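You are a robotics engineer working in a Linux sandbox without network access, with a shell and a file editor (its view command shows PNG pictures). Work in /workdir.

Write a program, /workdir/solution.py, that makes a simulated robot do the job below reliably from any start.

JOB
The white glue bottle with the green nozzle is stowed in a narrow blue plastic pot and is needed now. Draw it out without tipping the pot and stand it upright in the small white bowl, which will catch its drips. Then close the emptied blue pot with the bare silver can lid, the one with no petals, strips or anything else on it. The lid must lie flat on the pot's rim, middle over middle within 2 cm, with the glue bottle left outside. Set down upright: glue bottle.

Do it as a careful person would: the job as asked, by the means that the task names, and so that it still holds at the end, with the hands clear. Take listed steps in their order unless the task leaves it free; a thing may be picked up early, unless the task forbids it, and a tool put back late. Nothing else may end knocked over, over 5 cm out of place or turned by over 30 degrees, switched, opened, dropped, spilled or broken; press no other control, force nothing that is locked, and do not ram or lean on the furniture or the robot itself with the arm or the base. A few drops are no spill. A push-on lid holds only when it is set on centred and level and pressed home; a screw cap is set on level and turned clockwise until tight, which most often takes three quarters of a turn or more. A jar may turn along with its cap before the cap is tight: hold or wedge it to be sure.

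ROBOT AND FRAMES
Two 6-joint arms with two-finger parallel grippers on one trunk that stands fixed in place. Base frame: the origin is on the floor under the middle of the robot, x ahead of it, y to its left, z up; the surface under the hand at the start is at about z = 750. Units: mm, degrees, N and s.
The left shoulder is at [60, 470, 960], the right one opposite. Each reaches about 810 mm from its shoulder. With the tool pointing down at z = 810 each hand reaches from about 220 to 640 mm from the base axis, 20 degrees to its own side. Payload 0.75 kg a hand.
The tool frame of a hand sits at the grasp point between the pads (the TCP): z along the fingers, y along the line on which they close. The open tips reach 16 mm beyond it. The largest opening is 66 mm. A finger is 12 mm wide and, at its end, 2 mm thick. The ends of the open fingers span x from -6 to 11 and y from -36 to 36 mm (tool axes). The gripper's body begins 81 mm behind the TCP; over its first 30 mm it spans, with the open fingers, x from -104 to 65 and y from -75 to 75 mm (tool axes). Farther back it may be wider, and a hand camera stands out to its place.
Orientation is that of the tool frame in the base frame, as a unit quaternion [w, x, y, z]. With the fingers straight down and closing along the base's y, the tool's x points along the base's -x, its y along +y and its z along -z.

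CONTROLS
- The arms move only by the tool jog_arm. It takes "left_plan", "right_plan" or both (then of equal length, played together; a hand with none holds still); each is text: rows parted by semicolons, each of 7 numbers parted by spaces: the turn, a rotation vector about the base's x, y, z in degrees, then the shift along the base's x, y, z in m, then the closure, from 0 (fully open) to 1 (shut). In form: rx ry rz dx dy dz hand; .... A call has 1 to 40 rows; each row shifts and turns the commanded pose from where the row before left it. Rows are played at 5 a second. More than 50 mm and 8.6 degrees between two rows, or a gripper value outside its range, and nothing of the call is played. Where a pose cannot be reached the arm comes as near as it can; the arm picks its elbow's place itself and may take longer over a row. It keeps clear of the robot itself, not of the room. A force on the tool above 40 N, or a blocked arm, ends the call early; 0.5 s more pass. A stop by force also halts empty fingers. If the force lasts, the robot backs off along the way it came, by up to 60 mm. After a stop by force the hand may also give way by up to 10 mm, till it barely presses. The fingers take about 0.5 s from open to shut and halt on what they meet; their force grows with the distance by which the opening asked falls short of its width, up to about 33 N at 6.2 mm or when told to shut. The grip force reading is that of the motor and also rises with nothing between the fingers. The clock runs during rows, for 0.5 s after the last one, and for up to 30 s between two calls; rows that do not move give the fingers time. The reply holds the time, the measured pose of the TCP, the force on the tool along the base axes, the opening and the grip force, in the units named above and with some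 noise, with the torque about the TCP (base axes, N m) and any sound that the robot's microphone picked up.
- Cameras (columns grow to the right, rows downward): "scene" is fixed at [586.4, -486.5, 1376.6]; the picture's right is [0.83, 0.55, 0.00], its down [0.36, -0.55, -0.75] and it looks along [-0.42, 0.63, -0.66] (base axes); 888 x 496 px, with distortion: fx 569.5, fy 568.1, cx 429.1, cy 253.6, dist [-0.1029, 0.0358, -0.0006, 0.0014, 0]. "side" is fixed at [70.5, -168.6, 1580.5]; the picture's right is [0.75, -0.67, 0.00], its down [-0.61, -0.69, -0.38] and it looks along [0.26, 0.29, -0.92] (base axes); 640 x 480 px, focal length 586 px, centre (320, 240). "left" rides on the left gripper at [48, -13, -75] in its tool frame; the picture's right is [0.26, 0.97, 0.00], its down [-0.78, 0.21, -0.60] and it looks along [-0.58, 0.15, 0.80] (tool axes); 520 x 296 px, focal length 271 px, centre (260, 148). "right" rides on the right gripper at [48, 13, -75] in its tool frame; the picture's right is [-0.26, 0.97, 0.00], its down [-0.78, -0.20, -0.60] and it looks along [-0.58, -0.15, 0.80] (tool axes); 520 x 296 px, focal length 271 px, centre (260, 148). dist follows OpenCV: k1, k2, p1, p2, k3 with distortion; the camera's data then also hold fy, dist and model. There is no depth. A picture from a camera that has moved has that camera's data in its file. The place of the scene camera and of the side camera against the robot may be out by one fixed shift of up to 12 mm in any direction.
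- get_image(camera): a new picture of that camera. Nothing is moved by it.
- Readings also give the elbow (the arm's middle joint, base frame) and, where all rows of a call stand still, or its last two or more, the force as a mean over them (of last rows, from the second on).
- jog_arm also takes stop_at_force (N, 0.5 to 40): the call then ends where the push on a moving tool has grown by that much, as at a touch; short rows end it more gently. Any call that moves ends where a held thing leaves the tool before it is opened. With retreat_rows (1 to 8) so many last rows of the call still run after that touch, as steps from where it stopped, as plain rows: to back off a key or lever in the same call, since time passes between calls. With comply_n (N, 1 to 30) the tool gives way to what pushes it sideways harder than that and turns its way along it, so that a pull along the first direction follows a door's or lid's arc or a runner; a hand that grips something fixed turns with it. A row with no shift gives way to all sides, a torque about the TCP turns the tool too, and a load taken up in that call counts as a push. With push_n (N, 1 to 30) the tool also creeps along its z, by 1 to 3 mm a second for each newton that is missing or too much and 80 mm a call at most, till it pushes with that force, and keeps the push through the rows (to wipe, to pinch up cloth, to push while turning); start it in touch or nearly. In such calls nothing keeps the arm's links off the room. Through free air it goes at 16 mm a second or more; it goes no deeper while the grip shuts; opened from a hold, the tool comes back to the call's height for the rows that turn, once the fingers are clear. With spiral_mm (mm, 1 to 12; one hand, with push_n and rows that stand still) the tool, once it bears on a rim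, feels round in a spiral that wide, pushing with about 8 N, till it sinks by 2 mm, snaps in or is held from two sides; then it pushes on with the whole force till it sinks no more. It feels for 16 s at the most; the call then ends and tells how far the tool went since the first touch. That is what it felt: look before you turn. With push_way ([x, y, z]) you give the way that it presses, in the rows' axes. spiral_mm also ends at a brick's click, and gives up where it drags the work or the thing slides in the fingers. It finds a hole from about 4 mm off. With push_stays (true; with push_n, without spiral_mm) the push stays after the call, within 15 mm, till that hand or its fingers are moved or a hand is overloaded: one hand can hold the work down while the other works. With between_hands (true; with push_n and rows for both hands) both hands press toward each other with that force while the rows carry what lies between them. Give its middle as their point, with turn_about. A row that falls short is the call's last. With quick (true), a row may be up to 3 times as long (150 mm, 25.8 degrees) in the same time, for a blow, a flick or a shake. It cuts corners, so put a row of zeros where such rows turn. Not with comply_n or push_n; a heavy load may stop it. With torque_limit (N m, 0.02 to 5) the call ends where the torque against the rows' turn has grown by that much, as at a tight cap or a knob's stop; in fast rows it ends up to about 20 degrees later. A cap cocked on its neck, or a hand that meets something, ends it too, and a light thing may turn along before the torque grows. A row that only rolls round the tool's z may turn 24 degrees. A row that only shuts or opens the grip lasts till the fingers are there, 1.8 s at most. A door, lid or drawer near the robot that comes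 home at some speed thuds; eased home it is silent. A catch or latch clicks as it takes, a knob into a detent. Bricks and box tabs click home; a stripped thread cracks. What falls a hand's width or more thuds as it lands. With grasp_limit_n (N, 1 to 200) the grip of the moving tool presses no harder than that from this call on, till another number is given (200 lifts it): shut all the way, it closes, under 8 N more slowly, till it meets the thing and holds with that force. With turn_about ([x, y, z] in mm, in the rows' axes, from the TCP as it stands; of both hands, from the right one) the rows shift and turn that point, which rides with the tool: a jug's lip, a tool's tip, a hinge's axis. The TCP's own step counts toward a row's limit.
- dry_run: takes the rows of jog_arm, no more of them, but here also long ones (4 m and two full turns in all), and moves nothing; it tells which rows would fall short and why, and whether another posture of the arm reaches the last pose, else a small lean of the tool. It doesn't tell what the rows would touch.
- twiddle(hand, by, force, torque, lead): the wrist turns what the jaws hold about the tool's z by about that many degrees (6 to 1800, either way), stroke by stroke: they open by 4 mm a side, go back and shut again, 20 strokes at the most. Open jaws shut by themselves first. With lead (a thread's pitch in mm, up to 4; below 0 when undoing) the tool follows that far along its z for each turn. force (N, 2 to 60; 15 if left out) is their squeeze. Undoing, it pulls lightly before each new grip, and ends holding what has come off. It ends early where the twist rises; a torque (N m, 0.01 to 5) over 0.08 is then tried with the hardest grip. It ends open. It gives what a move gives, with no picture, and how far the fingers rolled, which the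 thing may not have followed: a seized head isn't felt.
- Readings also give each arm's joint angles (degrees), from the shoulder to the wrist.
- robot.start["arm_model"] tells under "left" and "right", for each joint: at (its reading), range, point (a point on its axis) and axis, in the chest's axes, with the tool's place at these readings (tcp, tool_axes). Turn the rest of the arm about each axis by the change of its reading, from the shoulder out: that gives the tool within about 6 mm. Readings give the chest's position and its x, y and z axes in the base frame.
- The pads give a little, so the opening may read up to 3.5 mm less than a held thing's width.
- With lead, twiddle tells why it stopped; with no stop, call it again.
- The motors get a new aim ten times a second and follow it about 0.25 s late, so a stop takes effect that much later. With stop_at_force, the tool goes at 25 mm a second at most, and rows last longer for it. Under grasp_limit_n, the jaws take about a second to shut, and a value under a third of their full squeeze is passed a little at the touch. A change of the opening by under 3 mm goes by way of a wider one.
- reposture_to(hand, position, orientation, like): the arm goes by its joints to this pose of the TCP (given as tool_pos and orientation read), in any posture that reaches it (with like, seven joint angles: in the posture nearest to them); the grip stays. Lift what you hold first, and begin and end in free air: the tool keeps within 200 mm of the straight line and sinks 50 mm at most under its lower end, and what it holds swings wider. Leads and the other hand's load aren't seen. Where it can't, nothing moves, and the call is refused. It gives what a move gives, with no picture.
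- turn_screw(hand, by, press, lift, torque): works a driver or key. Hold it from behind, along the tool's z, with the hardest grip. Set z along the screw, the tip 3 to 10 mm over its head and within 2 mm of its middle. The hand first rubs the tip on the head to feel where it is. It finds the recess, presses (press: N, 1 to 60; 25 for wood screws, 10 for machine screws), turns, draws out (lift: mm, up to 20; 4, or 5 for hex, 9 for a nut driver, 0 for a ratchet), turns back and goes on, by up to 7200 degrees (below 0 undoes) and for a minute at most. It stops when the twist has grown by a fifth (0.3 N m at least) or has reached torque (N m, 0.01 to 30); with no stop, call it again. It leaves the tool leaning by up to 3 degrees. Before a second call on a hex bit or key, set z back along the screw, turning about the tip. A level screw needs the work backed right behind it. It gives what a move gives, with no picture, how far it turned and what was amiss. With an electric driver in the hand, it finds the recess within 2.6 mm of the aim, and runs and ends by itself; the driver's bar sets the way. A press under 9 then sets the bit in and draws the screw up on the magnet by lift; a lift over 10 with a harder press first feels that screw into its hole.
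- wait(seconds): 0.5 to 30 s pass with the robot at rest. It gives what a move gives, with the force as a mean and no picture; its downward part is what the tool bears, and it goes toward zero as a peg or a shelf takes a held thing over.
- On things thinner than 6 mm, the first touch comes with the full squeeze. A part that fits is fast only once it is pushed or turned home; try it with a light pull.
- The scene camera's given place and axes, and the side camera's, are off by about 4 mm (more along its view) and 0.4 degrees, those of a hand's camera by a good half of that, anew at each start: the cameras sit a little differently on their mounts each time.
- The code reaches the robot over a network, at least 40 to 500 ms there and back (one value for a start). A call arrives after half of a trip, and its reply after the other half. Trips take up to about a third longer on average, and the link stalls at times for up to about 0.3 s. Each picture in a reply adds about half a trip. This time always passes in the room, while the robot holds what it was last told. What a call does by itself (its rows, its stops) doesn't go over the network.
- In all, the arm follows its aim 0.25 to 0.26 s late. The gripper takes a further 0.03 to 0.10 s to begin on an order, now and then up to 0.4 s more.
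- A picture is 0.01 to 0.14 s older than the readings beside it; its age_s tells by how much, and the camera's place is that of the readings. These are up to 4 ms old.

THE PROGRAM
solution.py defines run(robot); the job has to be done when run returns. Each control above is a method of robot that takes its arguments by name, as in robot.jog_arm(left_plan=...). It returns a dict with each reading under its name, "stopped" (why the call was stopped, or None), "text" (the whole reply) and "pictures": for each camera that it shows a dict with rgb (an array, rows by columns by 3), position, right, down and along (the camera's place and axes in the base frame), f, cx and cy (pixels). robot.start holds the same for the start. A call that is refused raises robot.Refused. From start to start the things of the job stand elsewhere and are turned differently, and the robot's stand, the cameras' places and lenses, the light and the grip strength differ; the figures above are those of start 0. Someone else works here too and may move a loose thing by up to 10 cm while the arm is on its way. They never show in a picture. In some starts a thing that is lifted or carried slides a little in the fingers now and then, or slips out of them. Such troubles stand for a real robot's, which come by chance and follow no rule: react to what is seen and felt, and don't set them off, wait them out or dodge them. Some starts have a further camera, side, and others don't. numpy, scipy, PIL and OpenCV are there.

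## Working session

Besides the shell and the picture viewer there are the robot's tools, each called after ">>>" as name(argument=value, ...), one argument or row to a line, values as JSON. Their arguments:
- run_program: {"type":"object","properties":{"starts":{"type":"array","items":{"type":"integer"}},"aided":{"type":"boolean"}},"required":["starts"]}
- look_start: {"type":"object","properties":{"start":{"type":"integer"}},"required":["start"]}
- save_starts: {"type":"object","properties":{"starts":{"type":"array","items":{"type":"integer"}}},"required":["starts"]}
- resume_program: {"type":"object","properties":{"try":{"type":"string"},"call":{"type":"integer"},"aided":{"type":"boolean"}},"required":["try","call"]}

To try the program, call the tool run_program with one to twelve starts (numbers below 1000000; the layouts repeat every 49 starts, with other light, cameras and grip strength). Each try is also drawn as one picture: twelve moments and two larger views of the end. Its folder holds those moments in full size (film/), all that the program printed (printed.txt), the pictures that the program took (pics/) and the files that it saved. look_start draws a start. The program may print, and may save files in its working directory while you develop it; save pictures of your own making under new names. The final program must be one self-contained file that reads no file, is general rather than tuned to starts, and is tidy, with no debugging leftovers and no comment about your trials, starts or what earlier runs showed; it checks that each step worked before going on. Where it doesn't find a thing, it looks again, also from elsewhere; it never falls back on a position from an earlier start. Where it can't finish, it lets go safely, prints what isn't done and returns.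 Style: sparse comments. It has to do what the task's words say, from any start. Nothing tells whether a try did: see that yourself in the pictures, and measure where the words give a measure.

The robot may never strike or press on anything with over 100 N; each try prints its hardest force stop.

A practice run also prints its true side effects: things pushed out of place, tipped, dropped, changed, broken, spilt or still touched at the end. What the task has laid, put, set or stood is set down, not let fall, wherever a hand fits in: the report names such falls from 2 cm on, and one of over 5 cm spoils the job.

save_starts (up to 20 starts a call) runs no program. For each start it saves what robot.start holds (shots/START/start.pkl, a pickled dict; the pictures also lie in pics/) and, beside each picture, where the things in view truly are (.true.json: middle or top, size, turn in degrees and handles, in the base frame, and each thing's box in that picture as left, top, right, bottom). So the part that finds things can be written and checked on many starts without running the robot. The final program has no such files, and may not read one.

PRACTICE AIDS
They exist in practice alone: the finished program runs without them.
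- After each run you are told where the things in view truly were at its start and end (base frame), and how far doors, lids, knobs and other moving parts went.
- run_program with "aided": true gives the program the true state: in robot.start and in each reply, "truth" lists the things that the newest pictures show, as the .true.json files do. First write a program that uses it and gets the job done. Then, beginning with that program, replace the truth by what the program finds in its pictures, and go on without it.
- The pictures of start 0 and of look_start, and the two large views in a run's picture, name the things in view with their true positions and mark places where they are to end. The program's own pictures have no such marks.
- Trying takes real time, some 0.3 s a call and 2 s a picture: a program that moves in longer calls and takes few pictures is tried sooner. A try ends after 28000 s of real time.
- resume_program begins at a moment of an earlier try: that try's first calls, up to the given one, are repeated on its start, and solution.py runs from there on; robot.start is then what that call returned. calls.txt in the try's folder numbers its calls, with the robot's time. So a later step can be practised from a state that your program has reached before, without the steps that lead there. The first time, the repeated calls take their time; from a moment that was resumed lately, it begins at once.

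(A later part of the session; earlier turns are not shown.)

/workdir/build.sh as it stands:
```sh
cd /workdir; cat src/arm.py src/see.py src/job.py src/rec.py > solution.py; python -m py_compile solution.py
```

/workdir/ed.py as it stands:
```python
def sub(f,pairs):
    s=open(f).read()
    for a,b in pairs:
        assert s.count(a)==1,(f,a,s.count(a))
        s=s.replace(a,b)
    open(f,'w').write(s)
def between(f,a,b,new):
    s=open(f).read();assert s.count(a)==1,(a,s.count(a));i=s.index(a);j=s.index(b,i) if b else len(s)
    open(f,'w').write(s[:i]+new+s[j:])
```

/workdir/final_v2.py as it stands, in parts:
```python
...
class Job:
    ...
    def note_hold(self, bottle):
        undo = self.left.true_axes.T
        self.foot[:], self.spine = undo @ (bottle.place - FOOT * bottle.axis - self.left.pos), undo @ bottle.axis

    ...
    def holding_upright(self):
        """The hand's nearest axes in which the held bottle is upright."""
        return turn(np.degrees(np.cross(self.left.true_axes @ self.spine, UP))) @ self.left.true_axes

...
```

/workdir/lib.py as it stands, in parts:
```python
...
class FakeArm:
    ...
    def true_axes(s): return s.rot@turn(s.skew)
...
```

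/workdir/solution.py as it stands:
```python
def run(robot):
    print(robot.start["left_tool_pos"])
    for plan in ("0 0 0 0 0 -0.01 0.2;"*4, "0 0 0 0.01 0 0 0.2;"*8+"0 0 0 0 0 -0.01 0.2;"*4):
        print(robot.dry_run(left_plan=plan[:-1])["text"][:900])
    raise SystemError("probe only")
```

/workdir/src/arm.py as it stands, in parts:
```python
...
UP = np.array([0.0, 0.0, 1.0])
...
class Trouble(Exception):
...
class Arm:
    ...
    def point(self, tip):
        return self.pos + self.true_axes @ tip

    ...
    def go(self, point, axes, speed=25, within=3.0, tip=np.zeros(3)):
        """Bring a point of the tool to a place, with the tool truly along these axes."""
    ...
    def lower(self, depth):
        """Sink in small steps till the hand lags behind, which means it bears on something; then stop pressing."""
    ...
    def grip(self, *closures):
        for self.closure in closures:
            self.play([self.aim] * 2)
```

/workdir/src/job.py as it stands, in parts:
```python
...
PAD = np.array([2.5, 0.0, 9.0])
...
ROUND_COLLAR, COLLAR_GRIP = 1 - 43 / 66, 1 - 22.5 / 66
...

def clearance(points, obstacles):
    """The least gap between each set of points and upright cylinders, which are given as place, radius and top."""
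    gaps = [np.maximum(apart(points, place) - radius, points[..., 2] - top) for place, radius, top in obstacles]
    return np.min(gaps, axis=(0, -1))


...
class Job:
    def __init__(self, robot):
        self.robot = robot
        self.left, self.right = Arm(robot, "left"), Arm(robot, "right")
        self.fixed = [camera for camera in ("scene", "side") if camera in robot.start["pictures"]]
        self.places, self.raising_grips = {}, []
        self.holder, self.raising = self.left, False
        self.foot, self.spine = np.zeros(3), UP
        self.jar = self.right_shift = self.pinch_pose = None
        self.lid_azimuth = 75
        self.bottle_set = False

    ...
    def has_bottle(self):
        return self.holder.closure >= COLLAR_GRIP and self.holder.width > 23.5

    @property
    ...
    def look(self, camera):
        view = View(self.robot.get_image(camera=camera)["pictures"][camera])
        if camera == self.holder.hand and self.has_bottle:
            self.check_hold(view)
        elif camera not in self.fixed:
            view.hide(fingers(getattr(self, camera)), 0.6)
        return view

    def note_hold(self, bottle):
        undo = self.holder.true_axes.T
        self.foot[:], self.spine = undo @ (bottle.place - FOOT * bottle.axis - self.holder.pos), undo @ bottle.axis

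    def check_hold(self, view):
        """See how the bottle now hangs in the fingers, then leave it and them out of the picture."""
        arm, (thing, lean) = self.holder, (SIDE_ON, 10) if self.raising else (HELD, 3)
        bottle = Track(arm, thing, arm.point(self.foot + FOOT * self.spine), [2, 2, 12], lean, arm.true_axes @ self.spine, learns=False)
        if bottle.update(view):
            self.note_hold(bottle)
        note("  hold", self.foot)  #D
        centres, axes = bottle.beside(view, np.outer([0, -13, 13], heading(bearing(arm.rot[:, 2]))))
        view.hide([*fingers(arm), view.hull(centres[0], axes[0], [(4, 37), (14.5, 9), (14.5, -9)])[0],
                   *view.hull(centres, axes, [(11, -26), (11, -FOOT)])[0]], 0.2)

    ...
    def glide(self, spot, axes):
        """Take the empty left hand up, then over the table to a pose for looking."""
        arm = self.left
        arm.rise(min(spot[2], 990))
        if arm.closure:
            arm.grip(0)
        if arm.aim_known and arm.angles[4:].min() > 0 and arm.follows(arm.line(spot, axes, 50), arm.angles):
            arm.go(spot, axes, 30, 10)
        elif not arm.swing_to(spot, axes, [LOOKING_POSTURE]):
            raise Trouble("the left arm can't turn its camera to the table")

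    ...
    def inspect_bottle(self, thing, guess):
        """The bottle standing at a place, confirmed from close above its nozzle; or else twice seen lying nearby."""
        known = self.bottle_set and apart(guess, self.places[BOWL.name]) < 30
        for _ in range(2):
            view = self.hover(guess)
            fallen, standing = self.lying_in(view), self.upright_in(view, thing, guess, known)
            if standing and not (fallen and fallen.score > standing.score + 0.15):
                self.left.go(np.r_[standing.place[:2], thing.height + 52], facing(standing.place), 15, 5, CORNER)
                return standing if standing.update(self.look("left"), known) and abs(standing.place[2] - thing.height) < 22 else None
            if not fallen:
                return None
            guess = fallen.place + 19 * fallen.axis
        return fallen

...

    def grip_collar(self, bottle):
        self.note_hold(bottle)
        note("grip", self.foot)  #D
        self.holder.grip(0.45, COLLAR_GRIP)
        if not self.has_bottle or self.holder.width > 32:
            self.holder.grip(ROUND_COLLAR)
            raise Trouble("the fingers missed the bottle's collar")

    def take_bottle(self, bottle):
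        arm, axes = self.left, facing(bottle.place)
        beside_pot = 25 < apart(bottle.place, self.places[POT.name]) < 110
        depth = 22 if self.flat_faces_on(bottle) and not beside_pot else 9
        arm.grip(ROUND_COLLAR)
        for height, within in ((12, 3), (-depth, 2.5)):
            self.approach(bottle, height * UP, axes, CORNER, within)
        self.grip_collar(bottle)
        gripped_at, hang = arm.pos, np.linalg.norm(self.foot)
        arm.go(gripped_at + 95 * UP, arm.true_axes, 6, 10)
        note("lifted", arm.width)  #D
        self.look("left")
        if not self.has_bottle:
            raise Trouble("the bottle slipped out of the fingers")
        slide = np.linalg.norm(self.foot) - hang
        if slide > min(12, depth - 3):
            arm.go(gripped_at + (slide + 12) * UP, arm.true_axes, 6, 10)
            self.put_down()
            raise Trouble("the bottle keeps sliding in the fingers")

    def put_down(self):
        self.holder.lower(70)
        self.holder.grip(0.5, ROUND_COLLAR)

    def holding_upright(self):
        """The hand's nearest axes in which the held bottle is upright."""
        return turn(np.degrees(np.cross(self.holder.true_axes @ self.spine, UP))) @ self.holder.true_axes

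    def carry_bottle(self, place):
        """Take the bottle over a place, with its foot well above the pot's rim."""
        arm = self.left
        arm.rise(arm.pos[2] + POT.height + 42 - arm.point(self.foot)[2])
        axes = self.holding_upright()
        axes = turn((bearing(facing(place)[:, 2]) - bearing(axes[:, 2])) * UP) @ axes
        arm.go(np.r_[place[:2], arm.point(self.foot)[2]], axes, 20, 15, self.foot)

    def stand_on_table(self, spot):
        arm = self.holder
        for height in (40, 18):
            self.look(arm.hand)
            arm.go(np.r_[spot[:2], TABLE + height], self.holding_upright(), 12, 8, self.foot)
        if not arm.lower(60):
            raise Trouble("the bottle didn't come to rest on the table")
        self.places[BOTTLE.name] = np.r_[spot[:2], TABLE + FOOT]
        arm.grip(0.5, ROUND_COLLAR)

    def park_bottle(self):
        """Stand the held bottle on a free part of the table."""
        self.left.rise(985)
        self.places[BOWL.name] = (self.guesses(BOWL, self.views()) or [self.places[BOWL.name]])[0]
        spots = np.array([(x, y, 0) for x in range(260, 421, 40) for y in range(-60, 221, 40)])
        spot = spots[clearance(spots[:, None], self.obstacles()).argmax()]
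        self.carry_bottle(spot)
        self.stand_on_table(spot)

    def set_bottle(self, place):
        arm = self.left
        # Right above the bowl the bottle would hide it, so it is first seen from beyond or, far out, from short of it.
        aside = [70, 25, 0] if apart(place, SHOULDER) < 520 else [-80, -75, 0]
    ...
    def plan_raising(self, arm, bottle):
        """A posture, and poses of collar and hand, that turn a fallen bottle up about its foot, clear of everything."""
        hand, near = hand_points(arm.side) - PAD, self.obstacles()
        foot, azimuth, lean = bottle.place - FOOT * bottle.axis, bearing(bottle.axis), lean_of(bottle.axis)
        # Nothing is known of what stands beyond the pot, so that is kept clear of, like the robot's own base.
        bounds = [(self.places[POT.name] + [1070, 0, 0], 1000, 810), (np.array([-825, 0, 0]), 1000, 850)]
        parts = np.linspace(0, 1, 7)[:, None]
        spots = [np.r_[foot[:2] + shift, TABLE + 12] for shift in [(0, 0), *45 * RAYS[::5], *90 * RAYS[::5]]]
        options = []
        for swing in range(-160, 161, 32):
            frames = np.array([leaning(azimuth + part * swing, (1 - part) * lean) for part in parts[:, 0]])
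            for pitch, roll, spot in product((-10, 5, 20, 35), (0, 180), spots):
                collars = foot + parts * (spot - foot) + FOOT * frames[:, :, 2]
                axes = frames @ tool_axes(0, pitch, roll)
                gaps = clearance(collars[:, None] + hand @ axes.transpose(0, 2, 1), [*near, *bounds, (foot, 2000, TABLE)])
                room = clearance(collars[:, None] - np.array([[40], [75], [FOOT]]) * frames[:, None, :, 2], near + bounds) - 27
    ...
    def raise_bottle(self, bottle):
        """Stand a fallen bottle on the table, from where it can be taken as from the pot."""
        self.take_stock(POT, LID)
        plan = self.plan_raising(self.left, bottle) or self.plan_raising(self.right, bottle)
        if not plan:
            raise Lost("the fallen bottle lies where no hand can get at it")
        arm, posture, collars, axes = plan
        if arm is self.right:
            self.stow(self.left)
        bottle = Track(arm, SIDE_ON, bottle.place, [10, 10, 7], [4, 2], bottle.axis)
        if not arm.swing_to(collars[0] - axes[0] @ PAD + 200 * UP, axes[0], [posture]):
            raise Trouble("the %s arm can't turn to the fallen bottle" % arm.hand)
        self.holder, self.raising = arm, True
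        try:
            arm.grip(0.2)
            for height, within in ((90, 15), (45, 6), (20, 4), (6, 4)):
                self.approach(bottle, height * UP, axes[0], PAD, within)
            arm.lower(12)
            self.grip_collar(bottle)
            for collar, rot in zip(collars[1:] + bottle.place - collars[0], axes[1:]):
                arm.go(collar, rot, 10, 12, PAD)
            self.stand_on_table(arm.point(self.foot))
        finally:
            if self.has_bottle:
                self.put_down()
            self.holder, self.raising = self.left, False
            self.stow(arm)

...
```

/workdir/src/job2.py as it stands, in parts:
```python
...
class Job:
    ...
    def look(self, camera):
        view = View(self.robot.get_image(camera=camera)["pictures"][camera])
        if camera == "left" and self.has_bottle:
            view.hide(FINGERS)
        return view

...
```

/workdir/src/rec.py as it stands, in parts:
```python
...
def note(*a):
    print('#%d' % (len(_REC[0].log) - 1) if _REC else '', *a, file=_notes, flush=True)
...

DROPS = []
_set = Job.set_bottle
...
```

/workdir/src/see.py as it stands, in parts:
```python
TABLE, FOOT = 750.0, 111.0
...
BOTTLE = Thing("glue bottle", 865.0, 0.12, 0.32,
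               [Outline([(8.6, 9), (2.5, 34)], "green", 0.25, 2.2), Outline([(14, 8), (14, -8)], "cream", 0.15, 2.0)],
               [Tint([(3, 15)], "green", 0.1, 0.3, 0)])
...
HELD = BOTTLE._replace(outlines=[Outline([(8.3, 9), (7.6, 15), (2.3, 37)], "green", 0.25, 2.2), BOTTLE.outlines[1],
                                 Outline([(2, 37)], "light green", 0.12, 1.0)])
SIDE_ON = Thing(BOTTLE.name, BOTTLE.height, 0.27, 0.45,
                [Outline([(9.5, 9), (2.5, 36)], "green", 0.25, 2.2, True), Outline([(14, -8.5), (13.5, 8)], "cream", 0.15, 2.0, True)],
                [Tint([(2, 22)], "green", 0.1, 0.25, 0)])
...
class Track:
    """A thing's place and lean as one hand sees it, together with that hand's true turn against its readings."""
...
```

View /workdir/v/a.png

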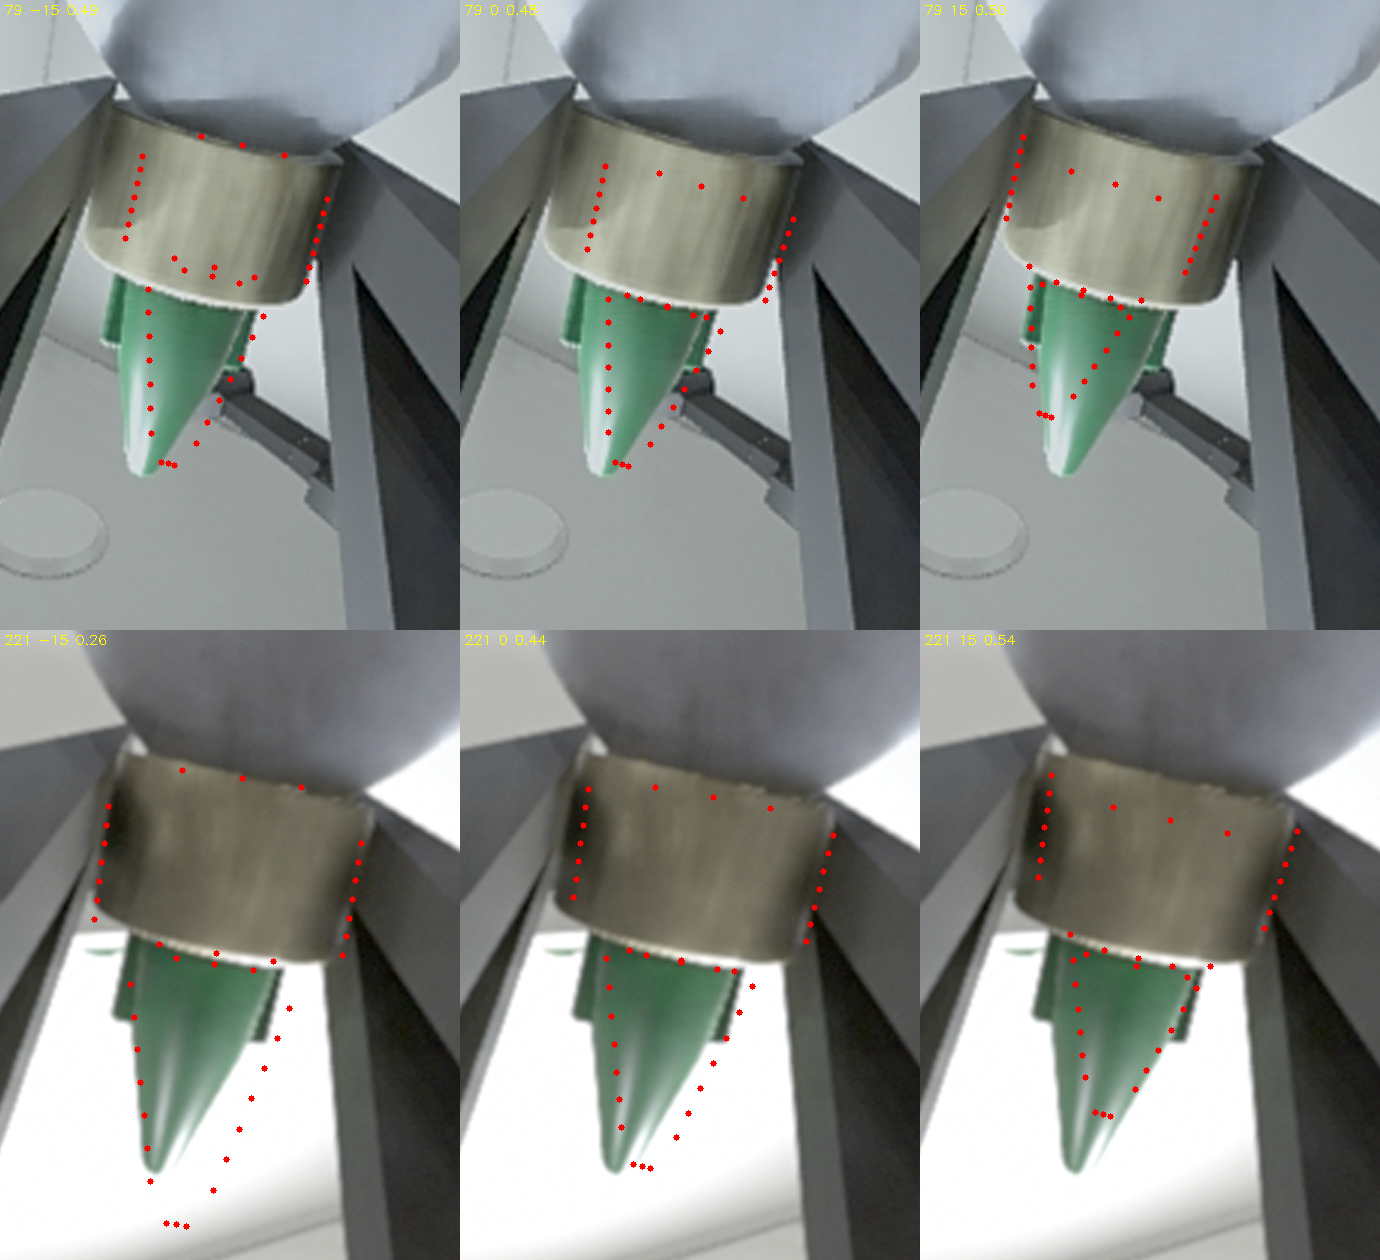

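```bash
cd /workdir; python - <<'EOF'
from ed import *
sub('src/job.py',[
('''        self.holder, self.raising = self.left, False
        self.foot''','''        self.foot'''),
('''        return self.holder.closure >= COLLAR_GRIP and self.holder.width > 23.5
''','''        return holds_collar(self.left)
'''),
('''def clearance(points''','''def holds_collar(arm):
    return arm.closure == COLLAR_GRIP and arm.width > 23.5


def clearance(points'''),
('if camera == self.holder.hand and self.has_bottle:','if camera == "left" and self.has_bottle:'),
('''        undo = self.holder.true_axes.T
        self.foot[:], self.spine = undo @ (bottle.place - FOOT * bottle.axis - self.holder.pos), undo @ bottle.axis''',
'''        undo = self.left.true_axes.T
        self.foot[:], self.spine = undo @ (bottle.place - FOOT * bottle.axis - self.left.pos), undo @ bottle.axis'''),
('''        arm, (thing, lean) = self.holder, (SIDE_ON, 10) if self.raising else (HELD, 3)
        bottle = Track(arm, thing, arm.point(self.foot + FOOT * self.spine), [2, 2, 12], lean, arm.true_axes @ self.spine, learns=False)
''','''        arm = self.left
        bottle = Track(arm, HELD, arm.point(self.foot + FOOT * self.spine), [2, 2, 12], 3, arm.true_axes @ self.spine, learns=False)
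'''),
('''    def grip_collar(self, bottle):
        self.note_hold(bottle)
        note("grip", self.foot)  #D
        self.holder.grip(0.45, COLLAR_GRIP)
        if not self.has_bottle or self.holder.width > 32:
            self.holder.grip(ROUND_COLLAR)
''','''    def grip_collar(self, arm):
        arm.grip(0.45, COLLAR_GRIP)
        if not holds_collar(arm) or arm.width > 32:
            arm.grip(ROUND_COLLAR)
'''),
('''        self.grip_collar(bottle)
        gripped_at,''','''        self.note_hold(bottle)
        note("grip", self.foot)  #D
        self.grip_collar(arm)
        gripped_at,'''),
('''            self.put_down()
            raise Trouble("the bottle keeps''','''            self.put_down(arm)
            raise Trouble("the bottle keeps'''),
('''    def put_down(self):
        self.holder.lower(70)
        self.holder.grip(0.5, ROUND_COLLAR)
''','''    def put_down(self, arm):
        if not arm.lower(70):
            raise Trouble("the bottle didn't come to rest")
        self.places[BOTTLE.name] = arm.point(PAD)
        arm.grip(0.5, ROUND_COLLAR)
'''),
('''np.cross(self.holder.true_axes @ self.spine, UP))) @ self.holder.true_axes''','''np.cross(self.left.true_axes @ self.spine, UP))) @ self.left.true_axes'''),
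('''        self.carry_bottle(spot)
        self.stand_on_table(spot)
''','''        self.carry_bottle(spot)
        for height in (40, 18):
            self.look("left")
            self.left.go(spot + (TABLE + height) * UP, self.holding_upright(), 12, 8, self.foot)
        self.put_down(self.left)
'''),
('np.r_[foot[:2] + shift, TABLE + 12]','np.r_[foot[:2] + shift, TABLE + 10]'),
('''        self.holder, self.raising = arm, True
''',''),
('''            self.grip_collar(bottle)
            for collar, rot in zip(collars[1:] + bottle.place - collars[0], axes[1:]):
                arm.go(collar, rot, 10, 12, PAD)
            self.stand_on_table(arm.point(self.foot))
        finally:
            if self.has_bottle:
                self.put_down()
            self.holder, self.raising = self.left, False
''','''            self.grip_collar(arm)
            for collar, rot in zip(collars[1:] + arm.point(PAD) - collars[0], axes[1:]):
                arm.go(collar, rot, 10, 12, PAD)
        finally:
            if holds_collar(arm):
                self.put_down(arm)
'''),
('"""A posture, and poses of collar and hand, that turn a fallen bottle up about its foot, clear of everything."""','"""A posture, and poses of collar and hand, that turn a fallen bottle up with its foot on the table, clear of everything."""'),
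])
between('src/job.py','    def stand_on_table(self, spot):','    def park_bottle','')
EOF
grep -n "holder\|stand_on_table\|closure" src/job.py; sed -n '/def raise_bottle/,/def stand_bottle/p' src/job.py; sh build.sh
```

```text
50:    return arm.closure == COLLAR_GRIP and arm.width > 23.5
91:        return self.right.closure == 1 and self.right.width > 0.15
140:        if arm.closure:
    def raise_bottle(self, bottle):
        """Stand a fallen bottle on the table, from where it can be taken as from the pot."""
        self.take_stock(POT, LID)
        plan = self.plan_raising(self.left, bottle) or self.plan_raising(self.right, bottle)
        if not plan:
            raise Lost("the fallen bottle lies where no hand can get at it")
        arm, posture, collars, axes = plan
        if arm is self.right:
            self.stow(self.left)
        bottle = Track(arm, SIDE_ON, bottle.place, [10, 10, 7], [4, 2], bottle.axis)
        if not arm.swing_to(collars[0] - axes[0] @ PAD + 200 * UP, axes[0], [posture]):
            raise Trouble("the %s arm can't turn to the fallen bottle" % arm.hand)
        try:
            arm.grip(0.2)
            for height, within in ((90, 15), (45, 6), (20, 4), (6, 4)):
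                self.approach(bottle, height * UP, axes[0], PAD, within)
            arm.lower(12)
            self.grip_collar(arm)
            for collar, rot in zip(collars[1:] + arm.point(PAD) - collars[0], axes[1:]):
                arm.go(collar, rot, 10, 12, PAD)
        finally:
            if holds_collar(arm):
                self.put_down(arm)
            self.stow(arm)

    def stand_bottle(self):
```

>>> resume_program(
  try="030_start1006",
  call=1,
  aided=true,
)

```text
start 1006: the program ran to its end; ended at 326 s after 164 calls; force stops 0; side effects: none; picture: runs/036_start1006/film.png
truly, at the start (base frame, mm): glue bottle middle [470.0, 40.0, 812.0], turned -90.0 degrees; bead bowl top [362.0, -11.0, 757.0], turned -89.0 degrees; bare can lid middle [380.0, -160.0, 836.0], turned -90.0 degrees; plastic pot middle [470.0, 40.0, 796.0], turned -90.0 degrees; glue nozzle middle [470.0, 40.0, 883.0], turned to 180.0 degrees (shut 0.0, open 180.0); glue bottle collar middle [470.0, 40.0, 865.0], turned -90.0 degrees; bead jar middle [380.0, -160.0, 792.0], turned -90.0 degrees; bowl middle [362.0, -11.0, 769.0], turned -89.0 degrees; paper rose middle [601.0, 120.0, 802.0], turned -90.0 degrees; paper sheet middle [570.0, -270.0, 751.0]; hot glue stick middle [531.0, 388.0, 884.0], slid to 0.0 (shut 0.0, open 44.0); paper sheet middle [583.0, -99.0, 750.0]; paper scrap middle [624.0, 150.0, 790.0]; glue gun switch middle [571.0, 395.0, 907.0], slid to 0.0 (shut 0.0, open 12.0); can lid with two petals middle [659.0, -169.0, 791.0], turned -90.0 degrees; paper scrap middle [642.0, 125.0, 790.0]
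truly, at the end (base frame, mm): glue bottle middle [362.0, -14.0, 815.0], turned -93.0 degrees; bead bowl top [362.0, -11.0, 757.0], turned -89.0 degrees; bare can lid middle [471.0, 32.0, 843.0], turned -65.0 degrees; plastic pot middle [471.0, 40.0, 796.0], turned -90.0 degrees; glue nozzle middle [362.0, -14.0, 886.0], turned to 180.0 degrees (shut 0.0, open 180.0); glue bottle collar middle [362.0, -14.0, 868.0], turned -93.0 degrees; bowl middle [362.0, -11.0, 769.0], turned -89.0 degrees; bead jar middle [380.0, -160.0, 792.0], turned -90.0 degrees; paper rose middle [666.0, -4.0, 801.0], turned -90.0 degrees; paper sheet middle [583.0, -99.0, 750.0]; paper rose middle [601.0, 120.0, 802.0], turned -90.0 degrees; pencil middle [697.0, -40.0, 793.0], turned 68.0 degrees; can lid with two petals middle [659.0, -169.0, 791.0], turned -90.0 degrees; paper petal middle [694.0, -144.0, 801.0]; tassel stand middle [672.0, 117.0, 838.0], turned -90.0 degrees; paper scrap middle [642.0, 125.0, 790.0]
truly, parts that move: glue nozzle turns from 0 (shut) to 180 (open) degrees: 180 at the start, 180 to 180 on the way, 180 at the end; hot glue stick slides from 0 (shut) to 44 (open) mm: 0 at the start, 0 to 0 on the way, 0 at the end; glue gun switch slides from 0 (shut) to 12 (open) mm: 0 at the start, 0 to 0 on the way, 0 at the end; glue gun trigger slides from 0 (shut) to 10 (open) mm: -0 at the start, -0 to -0 on the way, -0 at the end
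```

```bash
cd /workdir; grep -v " pose " runs/036_start1006/notes.txt | cut -c1-130 | sed -n '6,90p' | grep -v "see left white"
```

```text
#3 survey white bowl [358. -12. 787.] 0.62
#7   miss [-1.5 -0.6 -2.2]
#16 survey glue bottle [466.  36. 865.] 0.16
#18   see left glue bottle 0.42 [464.7  18.1 765.3   0.2   0.1   0.   -0.2   0.1] way 0
#18   see left glue bottle 0.47 [471.4  40.4 862.1   0.    0.   -0.2   0.1  -0. ] way 0
#20   see left glue bottle 0.66 [471.6  40.8 863.2  -0.    0.    0.3  -0.1   0. ] way 57
#20 flat [32. 46. 94. 56.]
#23   see left glue bottle 0.66 [472.1  40.4 864.5   0.1   0.    0.2   1.3  -0.2] way 40
#23   miss [-1.  -0.1 -1.6]
#26   see left glue bottle 0.72 [472.2  41.7 866.4   0.1  -0.1  -0.6   0.2  -0.4] way 34
#26   miss [-0.5 -1.4 -3.3]
#28   see left glue bottle 0.74 [472.6  41.7 866.8   0.1  -0.1  -0.7   0.   -0.3] way 4
#28   miss [-0.7 -0.4  0.2]
#28 grip [-53.3  -1.   88.9]
#31       TRUE glue bottle [471.0, 40.0, 882.0] tilt 1 yaw -78.0
#31 lifted 26.5
#32   see left glue bottle 0.49 [471.7  43.2 941.1  -0.1   0.6  -0.7   0.   -0.3] way 0
#32   hold [-66.3  -0.6 104.4]
#33       TRUE glue bottle [468.0, 40.0, 818.0] tilt 0 yaw -79.0
#34       TRUE glue bottle [468.0, 41.0, 812.0] tilt 0 yaw -79.0
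#38       TRUE glue bottle [469.0, 39.0, 812.0] tilt 1 yaw -79.0
#41 TROUBLE the bottle keeps sliding in the fingers
#47   miss [-0.9 -0.9  0.1]
#50   see left glue bottle 0.49 [460.2  58.9 766.3   8.1   0.   -0.7  -0.1  -0.3] way 0
#50   see left glue bottle 0.59 [466.1  39.9 860.7   0.   -0.   -1.6  -0.2  -0.9] way 0
#52   see left glue bottle 0.62 [469.4  39.9 864.1   0.   -0.   -0.9   0.1  -0.2] way 53
#52 flat [32. 58. 94. 69.]
#55   see left glue bottle 0.59 [471.1  40.3 864.7   0.   -0.   -0.3   0.4   0.1] way 41
#55   miss [-2.1 -0.6 -1. ]
#57   see left glue bottle 0.71 [471.2  40.8 866.5   0.   -0.1  -0.9  -0.1  -0.3] way 33
#57   miss [-0.8 -1.1 -2. ]
#57 grip [-52.   -2.1  87.2]
#60       TRUE glue bottle [470.0, 40.0, 904.0] tilt 1 yaw -78.0
#60 lifted 25.9
#61   see left glue bottle 0.70 [470.4  41.4 958.7   0.7  -0.2  -0.9  -0.1  -0.3] way 0
#61   hold [-49.6  -1.3  85.9]
#62       TRUE glue bottle [470.0, 40.0, 938.0] tilt 1 yaw -78.0
#63       TRUE glue bottle [285.0, 68.0, 935.0] tilt 1 yaw -91.0
#64   see left glue bottle 0.78 [285.5  68.3 990.9   0.1   0.1  -0.9  -0.1  -0.3] way 0
#64   hold [-49.4  -1.2  85.6]
#65       TRUE glue bottle [359.0, -14.0, 925.0] tilt 0 yaw -91.0
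#66       TRUE glue bottle [357.0, -13.0, 839.0] tilt 1 yaw -91.0
#67       TRUE glue bottle [357.0, -15.0, 843.0] tilt 1 yaw -91.0
#68       TRUE glue bottle [358.0, -14.0, 841.0] tilt 0 yaw -91.0
#69   see left glue bottle 0.73 [360.  -12.7 896.7  -0.3   0.    0.2  -0.5  -0.1] way 0
#69   hold [-50.3  -1.2  85.6]
#69   miss [-3.8 -1.2  2.1]
#70       TRUE glue bottle [361.0, -12.0, 838.0] tilt 1 yaw -92.0
#71   see left glue bottle 0.73 [364.  -11.2 893.4  -0.   -0.1   0.4  -0.5  -1.5] way 0
#71   hold [-50.   -1.5  86.1]
#71   miss [-0.2  0.9 -0.7]
#72       TRUE glue bottle [360.0, -12.0, 834.0] tilt 1 yaw -92.0
#73       TRUE glue bottle [361.0, -10.0, 833.0] tilt 1 yaw -92.0
#74       TRUE glue bottle [360.0, -11.0, 828.0] tilt 1 yaw -92.0
#75       TRUE glue bottle [363.0, -12.0, 827.0] tilt 1 yaw -92.0
#76       TRUE glue bottle [361.0, -13.0, 826.0] tilt 1 yaw -92.0
#77       TRUE glue bottle [362.0, -11.0, 821.0] tilt 1 yaw -92.0
#79       TRUE glue bottle [360.0, -11.0, 816.0] tilt 1 yaw -93.0
#80       TRUE glue bottle [362.0, -11.0, 816.0] tilt 1 yaw -92.0
#81       TRUE glue bottle [362.0, -13.0, 815.0] tilt 0 yaw -92.0
#84   see left glue bottle 0.71 [365.3 -13.  871.8  -0.2   0.2   0.3  -0.8  -1.5] way 0
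#84   hold [-50.   -1.   85.6]
#84 down [  1.3  -2.5 -32.3]
#90   see left glue bottle 0.31 [360.8   6.  765.7  -0.2   0.    0.3  -0.7  -1.5] way 0
#90   see left glue bottle 0.49 [361.6 -12.6 853.6  -0.   -0.    0.1  -0.9  -1.6] way 0
#92   see left glue bottle 0.48 [363.5 -15.  859.4  -0.   -0.    0.5  -0.   -1.1] way 55
#92 stands True [-0.9 -3.  69.3]
#95 survey blue pot [466.  36. 842.] 0.23
#101 survey bare can lid [ 378. -160.  836.] 0.69
#103   see right bare can lid 0.95 [ 365.4 -145.   829.1   -0.    -0.    -0.8   -0.3    3.4] way 0
#105   see left blue pot 0.83 [473.7  42.1 850.5   0.   -0.   -0.4  -1.6  -2.2] way 0
#107   see left blue pot 0.60 [474.3  46.2 857.6   0.    0.   -0.3  -1.7  -1.7] way 133
#109   see left blue pot 0.65 [473.5  46.9 858.6   0.    0.   -0.7  -1.7  -1.9] way 77
#112   see right bare can lid 0.88 [ 364.5 -148.1  837.7    0.    -0.     0.7   -0.4    3.2] way 92
#112   miss [ 0.1  3.5 -9.6]
#114   see right bare can lid 0.80 [ 367.3 -150.2  838.1    0.    -0.1    0.6   -1.7    3.1] way 43
#114   miss [-3.2  2.  -1.9]
```

```bash
cd /workdir; sed -i 's/fallen.score > standing.score + 0.15/fallen.score > standing.score + 0.22/' src/job.py; sed -i 's/^DROPS = \[\]/DROPS = [None]/' src/rec.py; sh build.sh; grep -n "^DROPS\|+ 0.22" solution.py
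```

```text
711:            if standing and not (fallen and fallen.score > standing.score + 0.22):
1110:DROPS = [None]
```

>>> run_program(
  starts=[44,47,28,29,32,33],
  aided=true,
)

```text
start 44: the program ran to its end; ended at 766 s after 253 calls; force stops 0; side effects: glue bottle tipped; glue bottle was dropped, not set down; picture: runs/037_start44/film.png
truly, at the start (base frame, mm): glue bottle middle [470.0, 40.0, 812.0], turned -90.0 degrees; bead bowl top [326.0, 46.0, 757.0], turned -126.0 degrees; bare can lid middle [380.0, -160.0, 836.0], turned -90.0 degrees; plastic pot middle [470.0, 40.0, 796.0], turned -90.0 degrees; bead jar middle [380.0, -160.0, 792.0], turned -90.0 degrees; glue nozzle middle [470.0, 40.0, 883.0], turned to 180.0 degrees (shut 0.0, open 180.0); glue bottle collar middle [470.0, 40.0, 865.0], turned -90.0 degrees; paper sheet middle [570.0, -270.0, 751.0]; bowl middle [326.0, 46.0, 769.0], turned -126.0 degrees; paper sheet middle [583.0, -99.0, 750.0]; can lid with two petals middle [659.0, -169.0, 791.0], turned -90.0 degrees; hot glue stick middle [531.0, 388.0, 884.0], slid to 0.0 (shut 0.0, open 44.0); ruler middle [685.0, -254.0, 791.0], turned -121.0 degrees; paper petal middle [694.0, -144.0, 801.0]; paper petal middle [703.0, -166.0, 802.0]; glue gun switch middle [571.0, 395.0, 907.0], slid to 0.0 (shut 0.0, open 12.0)
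truly, at the end (base frame, mm): glue bottle middle [353.0, -17.0, 764.0], turned -31.0 degrees; bead bowl top [302.0, 49.0, 757.0], turned -126.0 degrees; bare can lid middle [380.0, -160.0, 836.0], turned -90.0 degrees; plastic pot middle [470.0, 40.0, 796.0], turned -90.0 degrees; hot glue stick middle [531.0, 388.0, 884.0], slid to 0.0 (shut 0.0, open 44.0); glue gun switch middle [571.0, 395.0, 907.0], slid to 0.0 (shut 0.0, open 12.0); glue gun middle [621.0, 404.0, 838.0], turned 10.0 degrees; water bowl middle [290.0, 560.0, 778.0], turned -90.0 degrees; bead jar middle [380.0, -160.0, 792.0], turned -90.0 degrees; sponge middle [475.0, 600.0, 766.0]; paper sheet middle [570.0, -270.0, 751.0]; battery pack middle [600.0, 400.0, 761.0], turned 10.0 degrees; glue nozzle middle [317.0, -78.0, 764.0], turned to 180.0 degrees (shut 0.0, open 180.0); glue bottle collar middle [326.0, -62.0, 764.0], turned -31.0 degrees; bowl middle [302.0, 49.0, 769.0], turned -126.0 degrees; paper rose middle [601.0, 120.0, 802.0], turned -90.0 degrees
truly, parts that move: glue nozzle turns from 0 (shut) to 180 (open) degrees: 180 at the start, 180 to 180 on the way, 180 at the end; hot glue stick slides from 0 (shut) to 44 (open) mm: 0 at the start, 0 to 0 on the way, 0 at the end; glue gun switch slides from 0 (shut) to 12 (open) mm: 0 at the start, 0 to 0 on the way, 0 at the end; glue gun trigger slides from 0 (shut) to 10 (open) mm: -0 at the start, -0 to -0 on the way, -0 at the end
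Not done: standing the glue bottle in the bowl and closing the pot with the lid (the glue bottle was lost from sight).

start 47: the program ran to its end; ended at 102 s after 45 calls; force stops 0; side effects: glue bottle tipped; bead bowl was pushed out of place; glue bottle was dropped, not set down; picture: runs/037_start47/film.png
truly, at the start (base frame, mm): glue bottle middle [470.0, 40.0, 812.0], turned -90.0 degrees; bead bowl top [325.0, 179.0, 757.0], turned 27.0 degrees; bare can lid middle [380.0, -160.0, 836.0], turned -90.0 degrees; plastic pot middle [470.0, 40.0, 796.0], turned -90.0 degrees; glue nozzle middle [470.0, 40.0, 883.0], turned to 180.0 degrees (shut 0.0, open 180.0); glue bottle collar middle [470.0, 40.0, 865.0], turned -90.0 degrees; bowl middle [325.0, 179.0, 769.0], turned 27.0 degrees; hot glue stick middle [531.0, 388.0, 884.0], slid to 0.0 (shut 0.0, open 44.0); glue gun switch middle [570.0, 395.0, 907.0], slid to 0.0 (shut 0.0, open 12.0); paper rose middle [601.0, 120.0, 802.0], turned -90.0 degrees; bead jar middle [380.0, -160.0, 792.0], turned -90.0 degrees; paper scrap middle [624.0, 150.0, 790.0]; glue gun middle [621.0, 404.0, 838.0], turned 10.0 degrees; paper scrap middle [642.0, 125.0, 790.0]; tassel stand middle [672.0, 117.0, 838.0], turned -90.0 degrees; glue gun trigger middle [616.0, 403.0, 849.0], slid to -0.0 (shut 0.0, open 10.0)
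truly, at the end (base frame, mm): glue bottle middle [423.0, 66.0, 764.0], turned -160.0 degrees; bead bowl top [252.0, 187.0, 757.0], turned 17.0 degrees; bare can lid middle [380.0, -160.0, 836.0], turned -90.0 degrees; plastic pot middle [493.0, 17.0, 796.0], turned -69.0 degrees; glue bottle collar middle [441.0, 17.0, 764.0], turned -160.0 degrees; glue nozzle middle [447.0, -1.0, 764.0], turned to 180.0 degrees (shut 0.0, open 180.0); paper rose middle [601.0, 120.0, 802.0], turned -90.0 degrees; bowl middle [252.0, 187.0, 769.0], turned 17.0 degrees; bead jar middle [380.0, -160.0, 792.0], turned -90.0 degrees; paper scrap middle [624.0, 150.0, 790.0]; tassel stand middle [672.0, 117.0, 838.0], turned -90.0 degrees; paper scrap middle [642.0, 125.0, 790.0]; paper rose middle [666.0, -4.0, 801.0], turned -90.0 degrees; paper sheet middle [583.0, -99.0, 750.0]; hot glue stick middle [531.0, 388.0, 884.0], slid to 0.0 (shut 0.0, open 44.0); glue gun switch middle [570.0, 395.0, 907.0], slid to 0.0 (shut 0.0, open 12.0)
truly, parts that move: glue nozzle turns from 0 (shut) to 180 (open) degrees: 180 at the start, 180 to 180 on the way, 180 at the end; hot glue stick slides from 0 (shut) to 44 (open) mm: 0 at the start, 0 to 0 on the way, 0 at the end; glue gun switch slides from 0 (shut) to 12 (open) mm: 0 at the start, 0 to 0 on the way, 0 at the end; glue gun trigger slides from 0 (shut) to 10 (open) mm: -0 at the start, -0 to -0 on the way, -0 at the end
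Not done: standing the glue bottle in the bowl and closing the pot with the lid (the fallen bottle lies where no hand can get at it).

start 28: the program ran to its end; ended at 306 s after 155 calls; force stops 0; side effects: none; picture: runs/037_start28/film.png
truly, at the start (base frame, mm): glue bottle middle [470.0, 90.0, 812.0], turned -90.0 degrees; bead bowl top [260.0, 25.0, 757.0], turned 102.0 degrees; bare can lid middle [380.0, -110.0, 836.0], turned -90.0 degrees; plastic pot middle [470.0, 90.0, 796.0], turned -90.0 degrees; glue nozzle middle [470.0, 90.0, 883.0], turned to 180.0 degrees (shut 0.0, open 180.0); glue bottle collar middle [470.0, 90.0, 865.0], turned -90.0 degrees; bead jar middle [380.0, -110.0, 792.0], turned -90.0 degrees; bowl middle [260.0, 25.0, 769.0], turned 102.0 degrees; paper rose middle [601.0, 170.0, 802.0], turned -90.0 degrees; hot glue stick middle [531.0, 438.0, 884.0], slid to 0.0 (shut 0.0, open 44.0); paper scrap middle [624.0, 200.0, 790.0]; glue gun switch middle [570.0, 445.0, 907.0], slid to 0.0 (shut 0.0, open 12.0); paper scrap middle [642.0, 175.0, 790.0]; tassel stand middle [672.0, 167.0, 838.0], turned -90.0 degrees; paper sheet middle [583.0, -49.0, 750.0]; paper sheet middle [570.0, -220.0, 751.0]
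truly, at the end (base frame, mm): glue bottle middle [259.0, 22.0, 815.0], turned -105.0 degrees; bead bowl top [260.0, 25.0, 757.0], turned 102.0 degrees; bare can lid middle [470.0, 83.0, 843.0], turned -73.0 degrees; plastic pot middle [471.0, 89.0, 796.0], turned -90.0 degrees; glue nozzle middle [259.0, 22.0, 886.0], turned to 180.0 degrees (shut 0.0, open 180.0); glue bottle collar middle [259.0, 22.0, 868.0], turned -105.0 degrees; bowl middle [260.0, 25.0, 769.0], turned 102.0 degrees; bead jar middle [380.0, -110.0, 792.0], turned -90.0 degrees; paper sheet middle [583.0, -49.0, 750.0]; paper rose middle [666.0, 46.0, 801.0], turned -90.0 degrees; paper rose middle [601.0, 170.0, 802.0], turned -90.0 degrees; can lid with two petals middle [660.0, -119.0, 791.0], turned -90.0 degrees; pencil middle [697.0, 10.0, 793.0], turned 68.0 degrees; tassel stand middle [672.0, 167.0, 838.0], turned -90.0 degrees; paper petal middle [694.0, -94.0, 801.0]; paper scrap middle [642.0, 175.0, 790.0]
truly, parts that move: glue nozzle turns from 0 (shut) to 180 (open) degrees: 180 at the start, 180 to 180 on the way, 180 at the end; hot glue stick slides from 0 (shut) to 44 (open) mm: 0 at the start, 0 to 0 on the way, 0 at the end; glue gun switch slides from 0 (shut) to 12 (open) mm: 0 at the start, 0 to 0 on the way, 0 at the end; glue gun trigger slides from 0 (shut) to 10 (open) mm: -0 at the start, -0 to -0 on the way, -0 at the end

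start 29: the program ran to its end; ended at 152 s after 79 calls; force stops 0; side effects: glue bottle tipped; glue bottle was dropped, not set down; picture: runs/037_start29/film.png
truly, at the start (base frame, mm): glue bottle middle [520.0, 90.0, 812.0], turned -90.0 degrees; bead bowl top [388.0, 24.0, 757.0], turned 49.0 degrees; bare can lid middle [430.0, -110.0, 836.0], turned -90.0 degrees; plastic pot middle [520.0, 90.0, 796.0], turned -90.0 degrees; bead jar middle [430.0, -110.0, 792.0], turned -90.0 degrees; glue nozzle middle [520.0, 90.0, 883.0], turned to 180.0 degrees (shut 0.0, open 180.0); glue bottle collar middle [520.0, 90.0, 865.0], turned -90.0 degrees; bowl middle [388.0, 24.0, 769.0], turned 49.0 degrees; paper sheet middle [620.0, -220.0, 751.0]; paper rose middle [651.0, 170.0, 802.0], turned -90.0 degrees; paper sheet middle [633.0, -49.0, 750.0]; hot glue stick middle [581.0, 438.0, 884.0], slid to 0.0 (shut 0.0, open 44.0); paper scrap middle [674.0, 200.0, 790.0]; can lid with two petals middle [709.0, -119.0, 791.0], turned -90.0 degrees; paper scrap middle [692.0, 175.0, 790.0]; tassel stand middle [722.0, 167.0, 838.0], turned -90.0 degrees
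truly, at the end (base frame, mm): glue bottle middle [417.0, 141.0, 776.0], turned -134.0 degrees; bead bowl top [388.0, 24.0, 757.0], turned 49.0 degrees; bare can lid middle [430.0, -110.0, 836.0], turned -90.0 degrees; plastic pot middle [526.0, 94.0, 796.0], turned -91.0 degrees; glue bottle collar middle [382.0, 181.0, 777.0], turned -134.0 degrees; glue nozzle middle [370.0, 195.0, 777.0], turned to 180.0 degrees (shut 0.0, open 180.0); bowl middle [388.0, 24.0, 769.0], turned 49.0 degrees; paper rose middle [651.0, 170.0, 802.0], turned -90.0 degrees; hot glue stick middle [581.0, 438.0, 884.0], slid to 0.0 (shut 0.0, open 44.0); paper scrap middle [674.0, 200.0, 790.0]; bead jar middle [430.0, -110.0, 792.0], turned -90.0 degrees; paper scrap middle [692.0, 175.0, 790.0]; tassel stand middle [722.0, 167.0, 838.0], turned -90.0 degrees; glue gun middle [671.0, 454.0, 838.0], turned 10.0 degrees; wiping cloth middle [699.0, 253.0, 751.0]; paper rose middle [716.0, 46.0, 801.0], turned -90.0 degrees
truly, parts that move: glue nozzle turns from 0 (shut) to 180 (open) degrees: 180 at the start, 180 to 180 on the way, 180 at the end; hot glue stick slides from 0 (shut) to 44 (open) mm: 0 at the start, 0 to 0 on the way, 0 at the end
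Not done: standing the glue bottle in the bowl and closing the pot with the lid (the glue bottle can't be found).

start 32: the program ran to its end; ended at 68 s after 37 calls; force stops 0; side effects: paper pot tipped; glue bottle tipped; paper pot was pushed out of place; picture: runs/037_start32/film.png
truly, at the start (base frame, mm): glue bottle middle [470.0, 40.0, 812.0], turned -90.0 degrees; bead bowl top [315.0, 40.0, 757.0], turned -162.0 degrees; bare can lid middle [380.0, -160.0, 836.0], turned -90.0 degrees; plastic pot middle [470.0, 40.0, 796.0], turned -90.0 degrees; glue nozzle middle [470.0, 40.0, 883.0], turned to 180.0 degrees (shut 0.0, open 180.0); glue bottle collar middle [470.0, 40.0, 865.0], turned -90.0 degrees; bowl middle [315.0, 40.0, 769.0], turned -162.0 degrees; bead jar middle [380.0, -160.0, 792.0], turned -90.0 degrees; hot glue stick middle [531.0, 388.0, 884.0], slid to 0.0 (shut 0.0, open 44.0); paper rose middle [601.0, 120.0, 802.0], turned -90.0 degrees; glue gun switch middle [570.0, 395.0, 907.0], slid to 0.0 (shut 0.0, open 12.0); paper scrap middle [624.0, 150.0, 790.0]; paper scrap middle [642.0, 125.0, 790.0]; tassel stand middle [672.0, 117.0, 838.0], turned -90.0 degrees; glue gun middle [621.0, 404.0, 838.0], turned 10.0 degrees; wiping cloth middle [649.0, 203.0, 751.0]
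truly, at the end (base frame, mm): glue bottle middle [378.0, -48.0, 775.0], turned -41.0 degrees; bead bowl top [315.0, 40.0, 757.0], turned -162.0 degrees; bare can lid middle [380.0, -160.0, 836.0], turned -90.0 degrees; plastic pot middle [398.0, -29.0, 781.0], turned -41.0 degrees; bowl middle [315.0, 40.0, 769.0], turned -162.0 degrees; glue bottle collar middle [343.0, -88.0, 776.0], turned -41.0 degrees; paper rose middle [601.0, 120.0, 802.0], turned -90.0 degrees; glue nozzle middle [331.0, -102.0, 776.0], turned to 180.0 degrees (shut 0.0, open 180.0); bead jar middle [380.0, -160.0, 792.0], turned -90.0 degrees; paper scrap middle [624.0, 150.0, 790.0]; tassel stand middle [672.0, 117.0, 838.0], turned -90.0 degrees; paper scrap middle [642.0, 125.0, 790.0]; paper rose middle [666.0, -4.0, 801.0], turned -90.0 degrees; hot glue stick middle [531.0, 388.0, 884.0], slid to 0.0 (shut 0.0, open 44.0); paper sheet middle [583.0, -99.0, 750.0]; glue gun switch middle [570.0, 395.0, 907.0], slid to 0.0 (shut 0.0, open 12.0)
truly, parts that move: glue nozzle turns from 0 (shut) to 180 (open) degrees: 180 at the start, 180 to 180 on the way, 180 at the end; hot glue stick slides from 0 (shut) to 44 (open) mm: 0 at the start, 0 to 0 on the way, 0 at the end; glue gun switch slides from 0 (shut) to 12 (open) mm: 0 at the start, 0 to 0 on the way, 0 at the end
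Not done: standing the glue bottle in the bowl and closing the pot with the lid (the fallen bottle lies where no hand can get at it).

start 33: the program ran to its end; ended at 122 s after 64 calls; force stops 0; side effects: glue bottle tipped; bead bowl tipped; bead bowl was pushed out of place; glue bottle was dropped, not set down; picture: runs/037_start33/film.png
truly, at the start (base frame, mm): glue bottle middle [520.0, 90.0, 812.0], turned -90.0 degrees; bead bowl top [287.0, 80.0, 757.0], turned 75.0 degrees; bare can lid middle [430.0, -110.0, 836.0], turned -90.0 degrees; plastic pot middle [520.0, 90.0, 796.0], turned -90.0 degrees; bead jar middle [430.0, -110.0, 792.0], turned -90.0 degrees; glue nozzle middle [520.0, 90.0, 883.0], turned to 180.0 degrees (shut 0.0, open 180.0); glue bottle collar middle [520.0, 90.0, 865.0], turned -90.0 degrees; bowl middle [287.0, 80.0, 769.0], turned 75.0 degrees; paper sheet middle [620.0, -220.0, 751.0]; paper rose middle [651.0, 170.0, 802.0], turned -90.0 degrees; paper sheet middle [633.0, -49.0, 750.0]; hot glue stick middle [581.0, 438.0, 884.0], slid to 0.0 (shut 0.0, open 44.0); paper scrap middle [674.0, 200.0, 790.0]; glue gun switch middle [621.0, 445.0, 907.0], slid to 0.0 (shut 0.0, open 12.0); can lid with two petals middle [709.0, -119.0, 791.0], turned -90.0 degrees; paper scrap middle [692.0, 175.0, 790.0]
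truly, at the end (base frame, mm): glue bottle middle [308.0, 67.0, 764.0], turned 41.0 degrees; bead bowl top [218.0, 71.0, 780.0], turned 169.0 degrees; bare can lid middle [430.0, -110.0, 836.0], turned -90.0 degrees; plastic pot middle [520.0, 90.0, 796.0], turned -89.0 degrees; bead jar middle [430.0, -110.0, 792.0], turned -90.0 degrees; glue bottle collar middle [273.0, 107.0, 764.0], turned 41.0 degrees; bowl middle [218.0, 71.0, 769.0], turned 169.0 degrees; glue nozzle middle [261.0, 120.0, 764.0], turned to 180.0 degrees (shut 0.0, open 180.0); paper sheet middle [633.0, -49.0, 750.0]; paper sheet middle [620.0, -220.0, 751.0]; can lid with two petals middle [709.0, -119.0, 791.0], turned -90.0 degrees; paper rose middle [716.0, 46.0, 801.0], turned -90.0 degrees; paper rose middle [651.0, 170.0, 802.0], turned -90.0 degrees; paper petal middle [744.0, -94.0, 801.0]; paper petal middle [753.0, -116.0, 802.0]; pencil middle [747.0, 10.0, 793.0], turned 68.0 degrees
truly, parts that move: glue nozzle turns from 0 (shut) to 180 (open) degrees: 180 at the start, 180 to 180 on the way, 180 at the end; hot glue stick slides from 0 (shut) to 44 (open) mm: 0 at the start, 0 to 0 on the way, 0 at the end; glue gun switch slides from 0 (shut) to 12 (open) mm: 0 at the start, 0 to 0 on the way, 0 at the end; glue gun trigger slides from 0 (shut) to 10 (open) mm: -0 at the start, -0 to -0 on the way, -0 at the end
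Not done: standing the glue bottle in the bowl and closing the pot with the lid (the white bowl can't be found).
```

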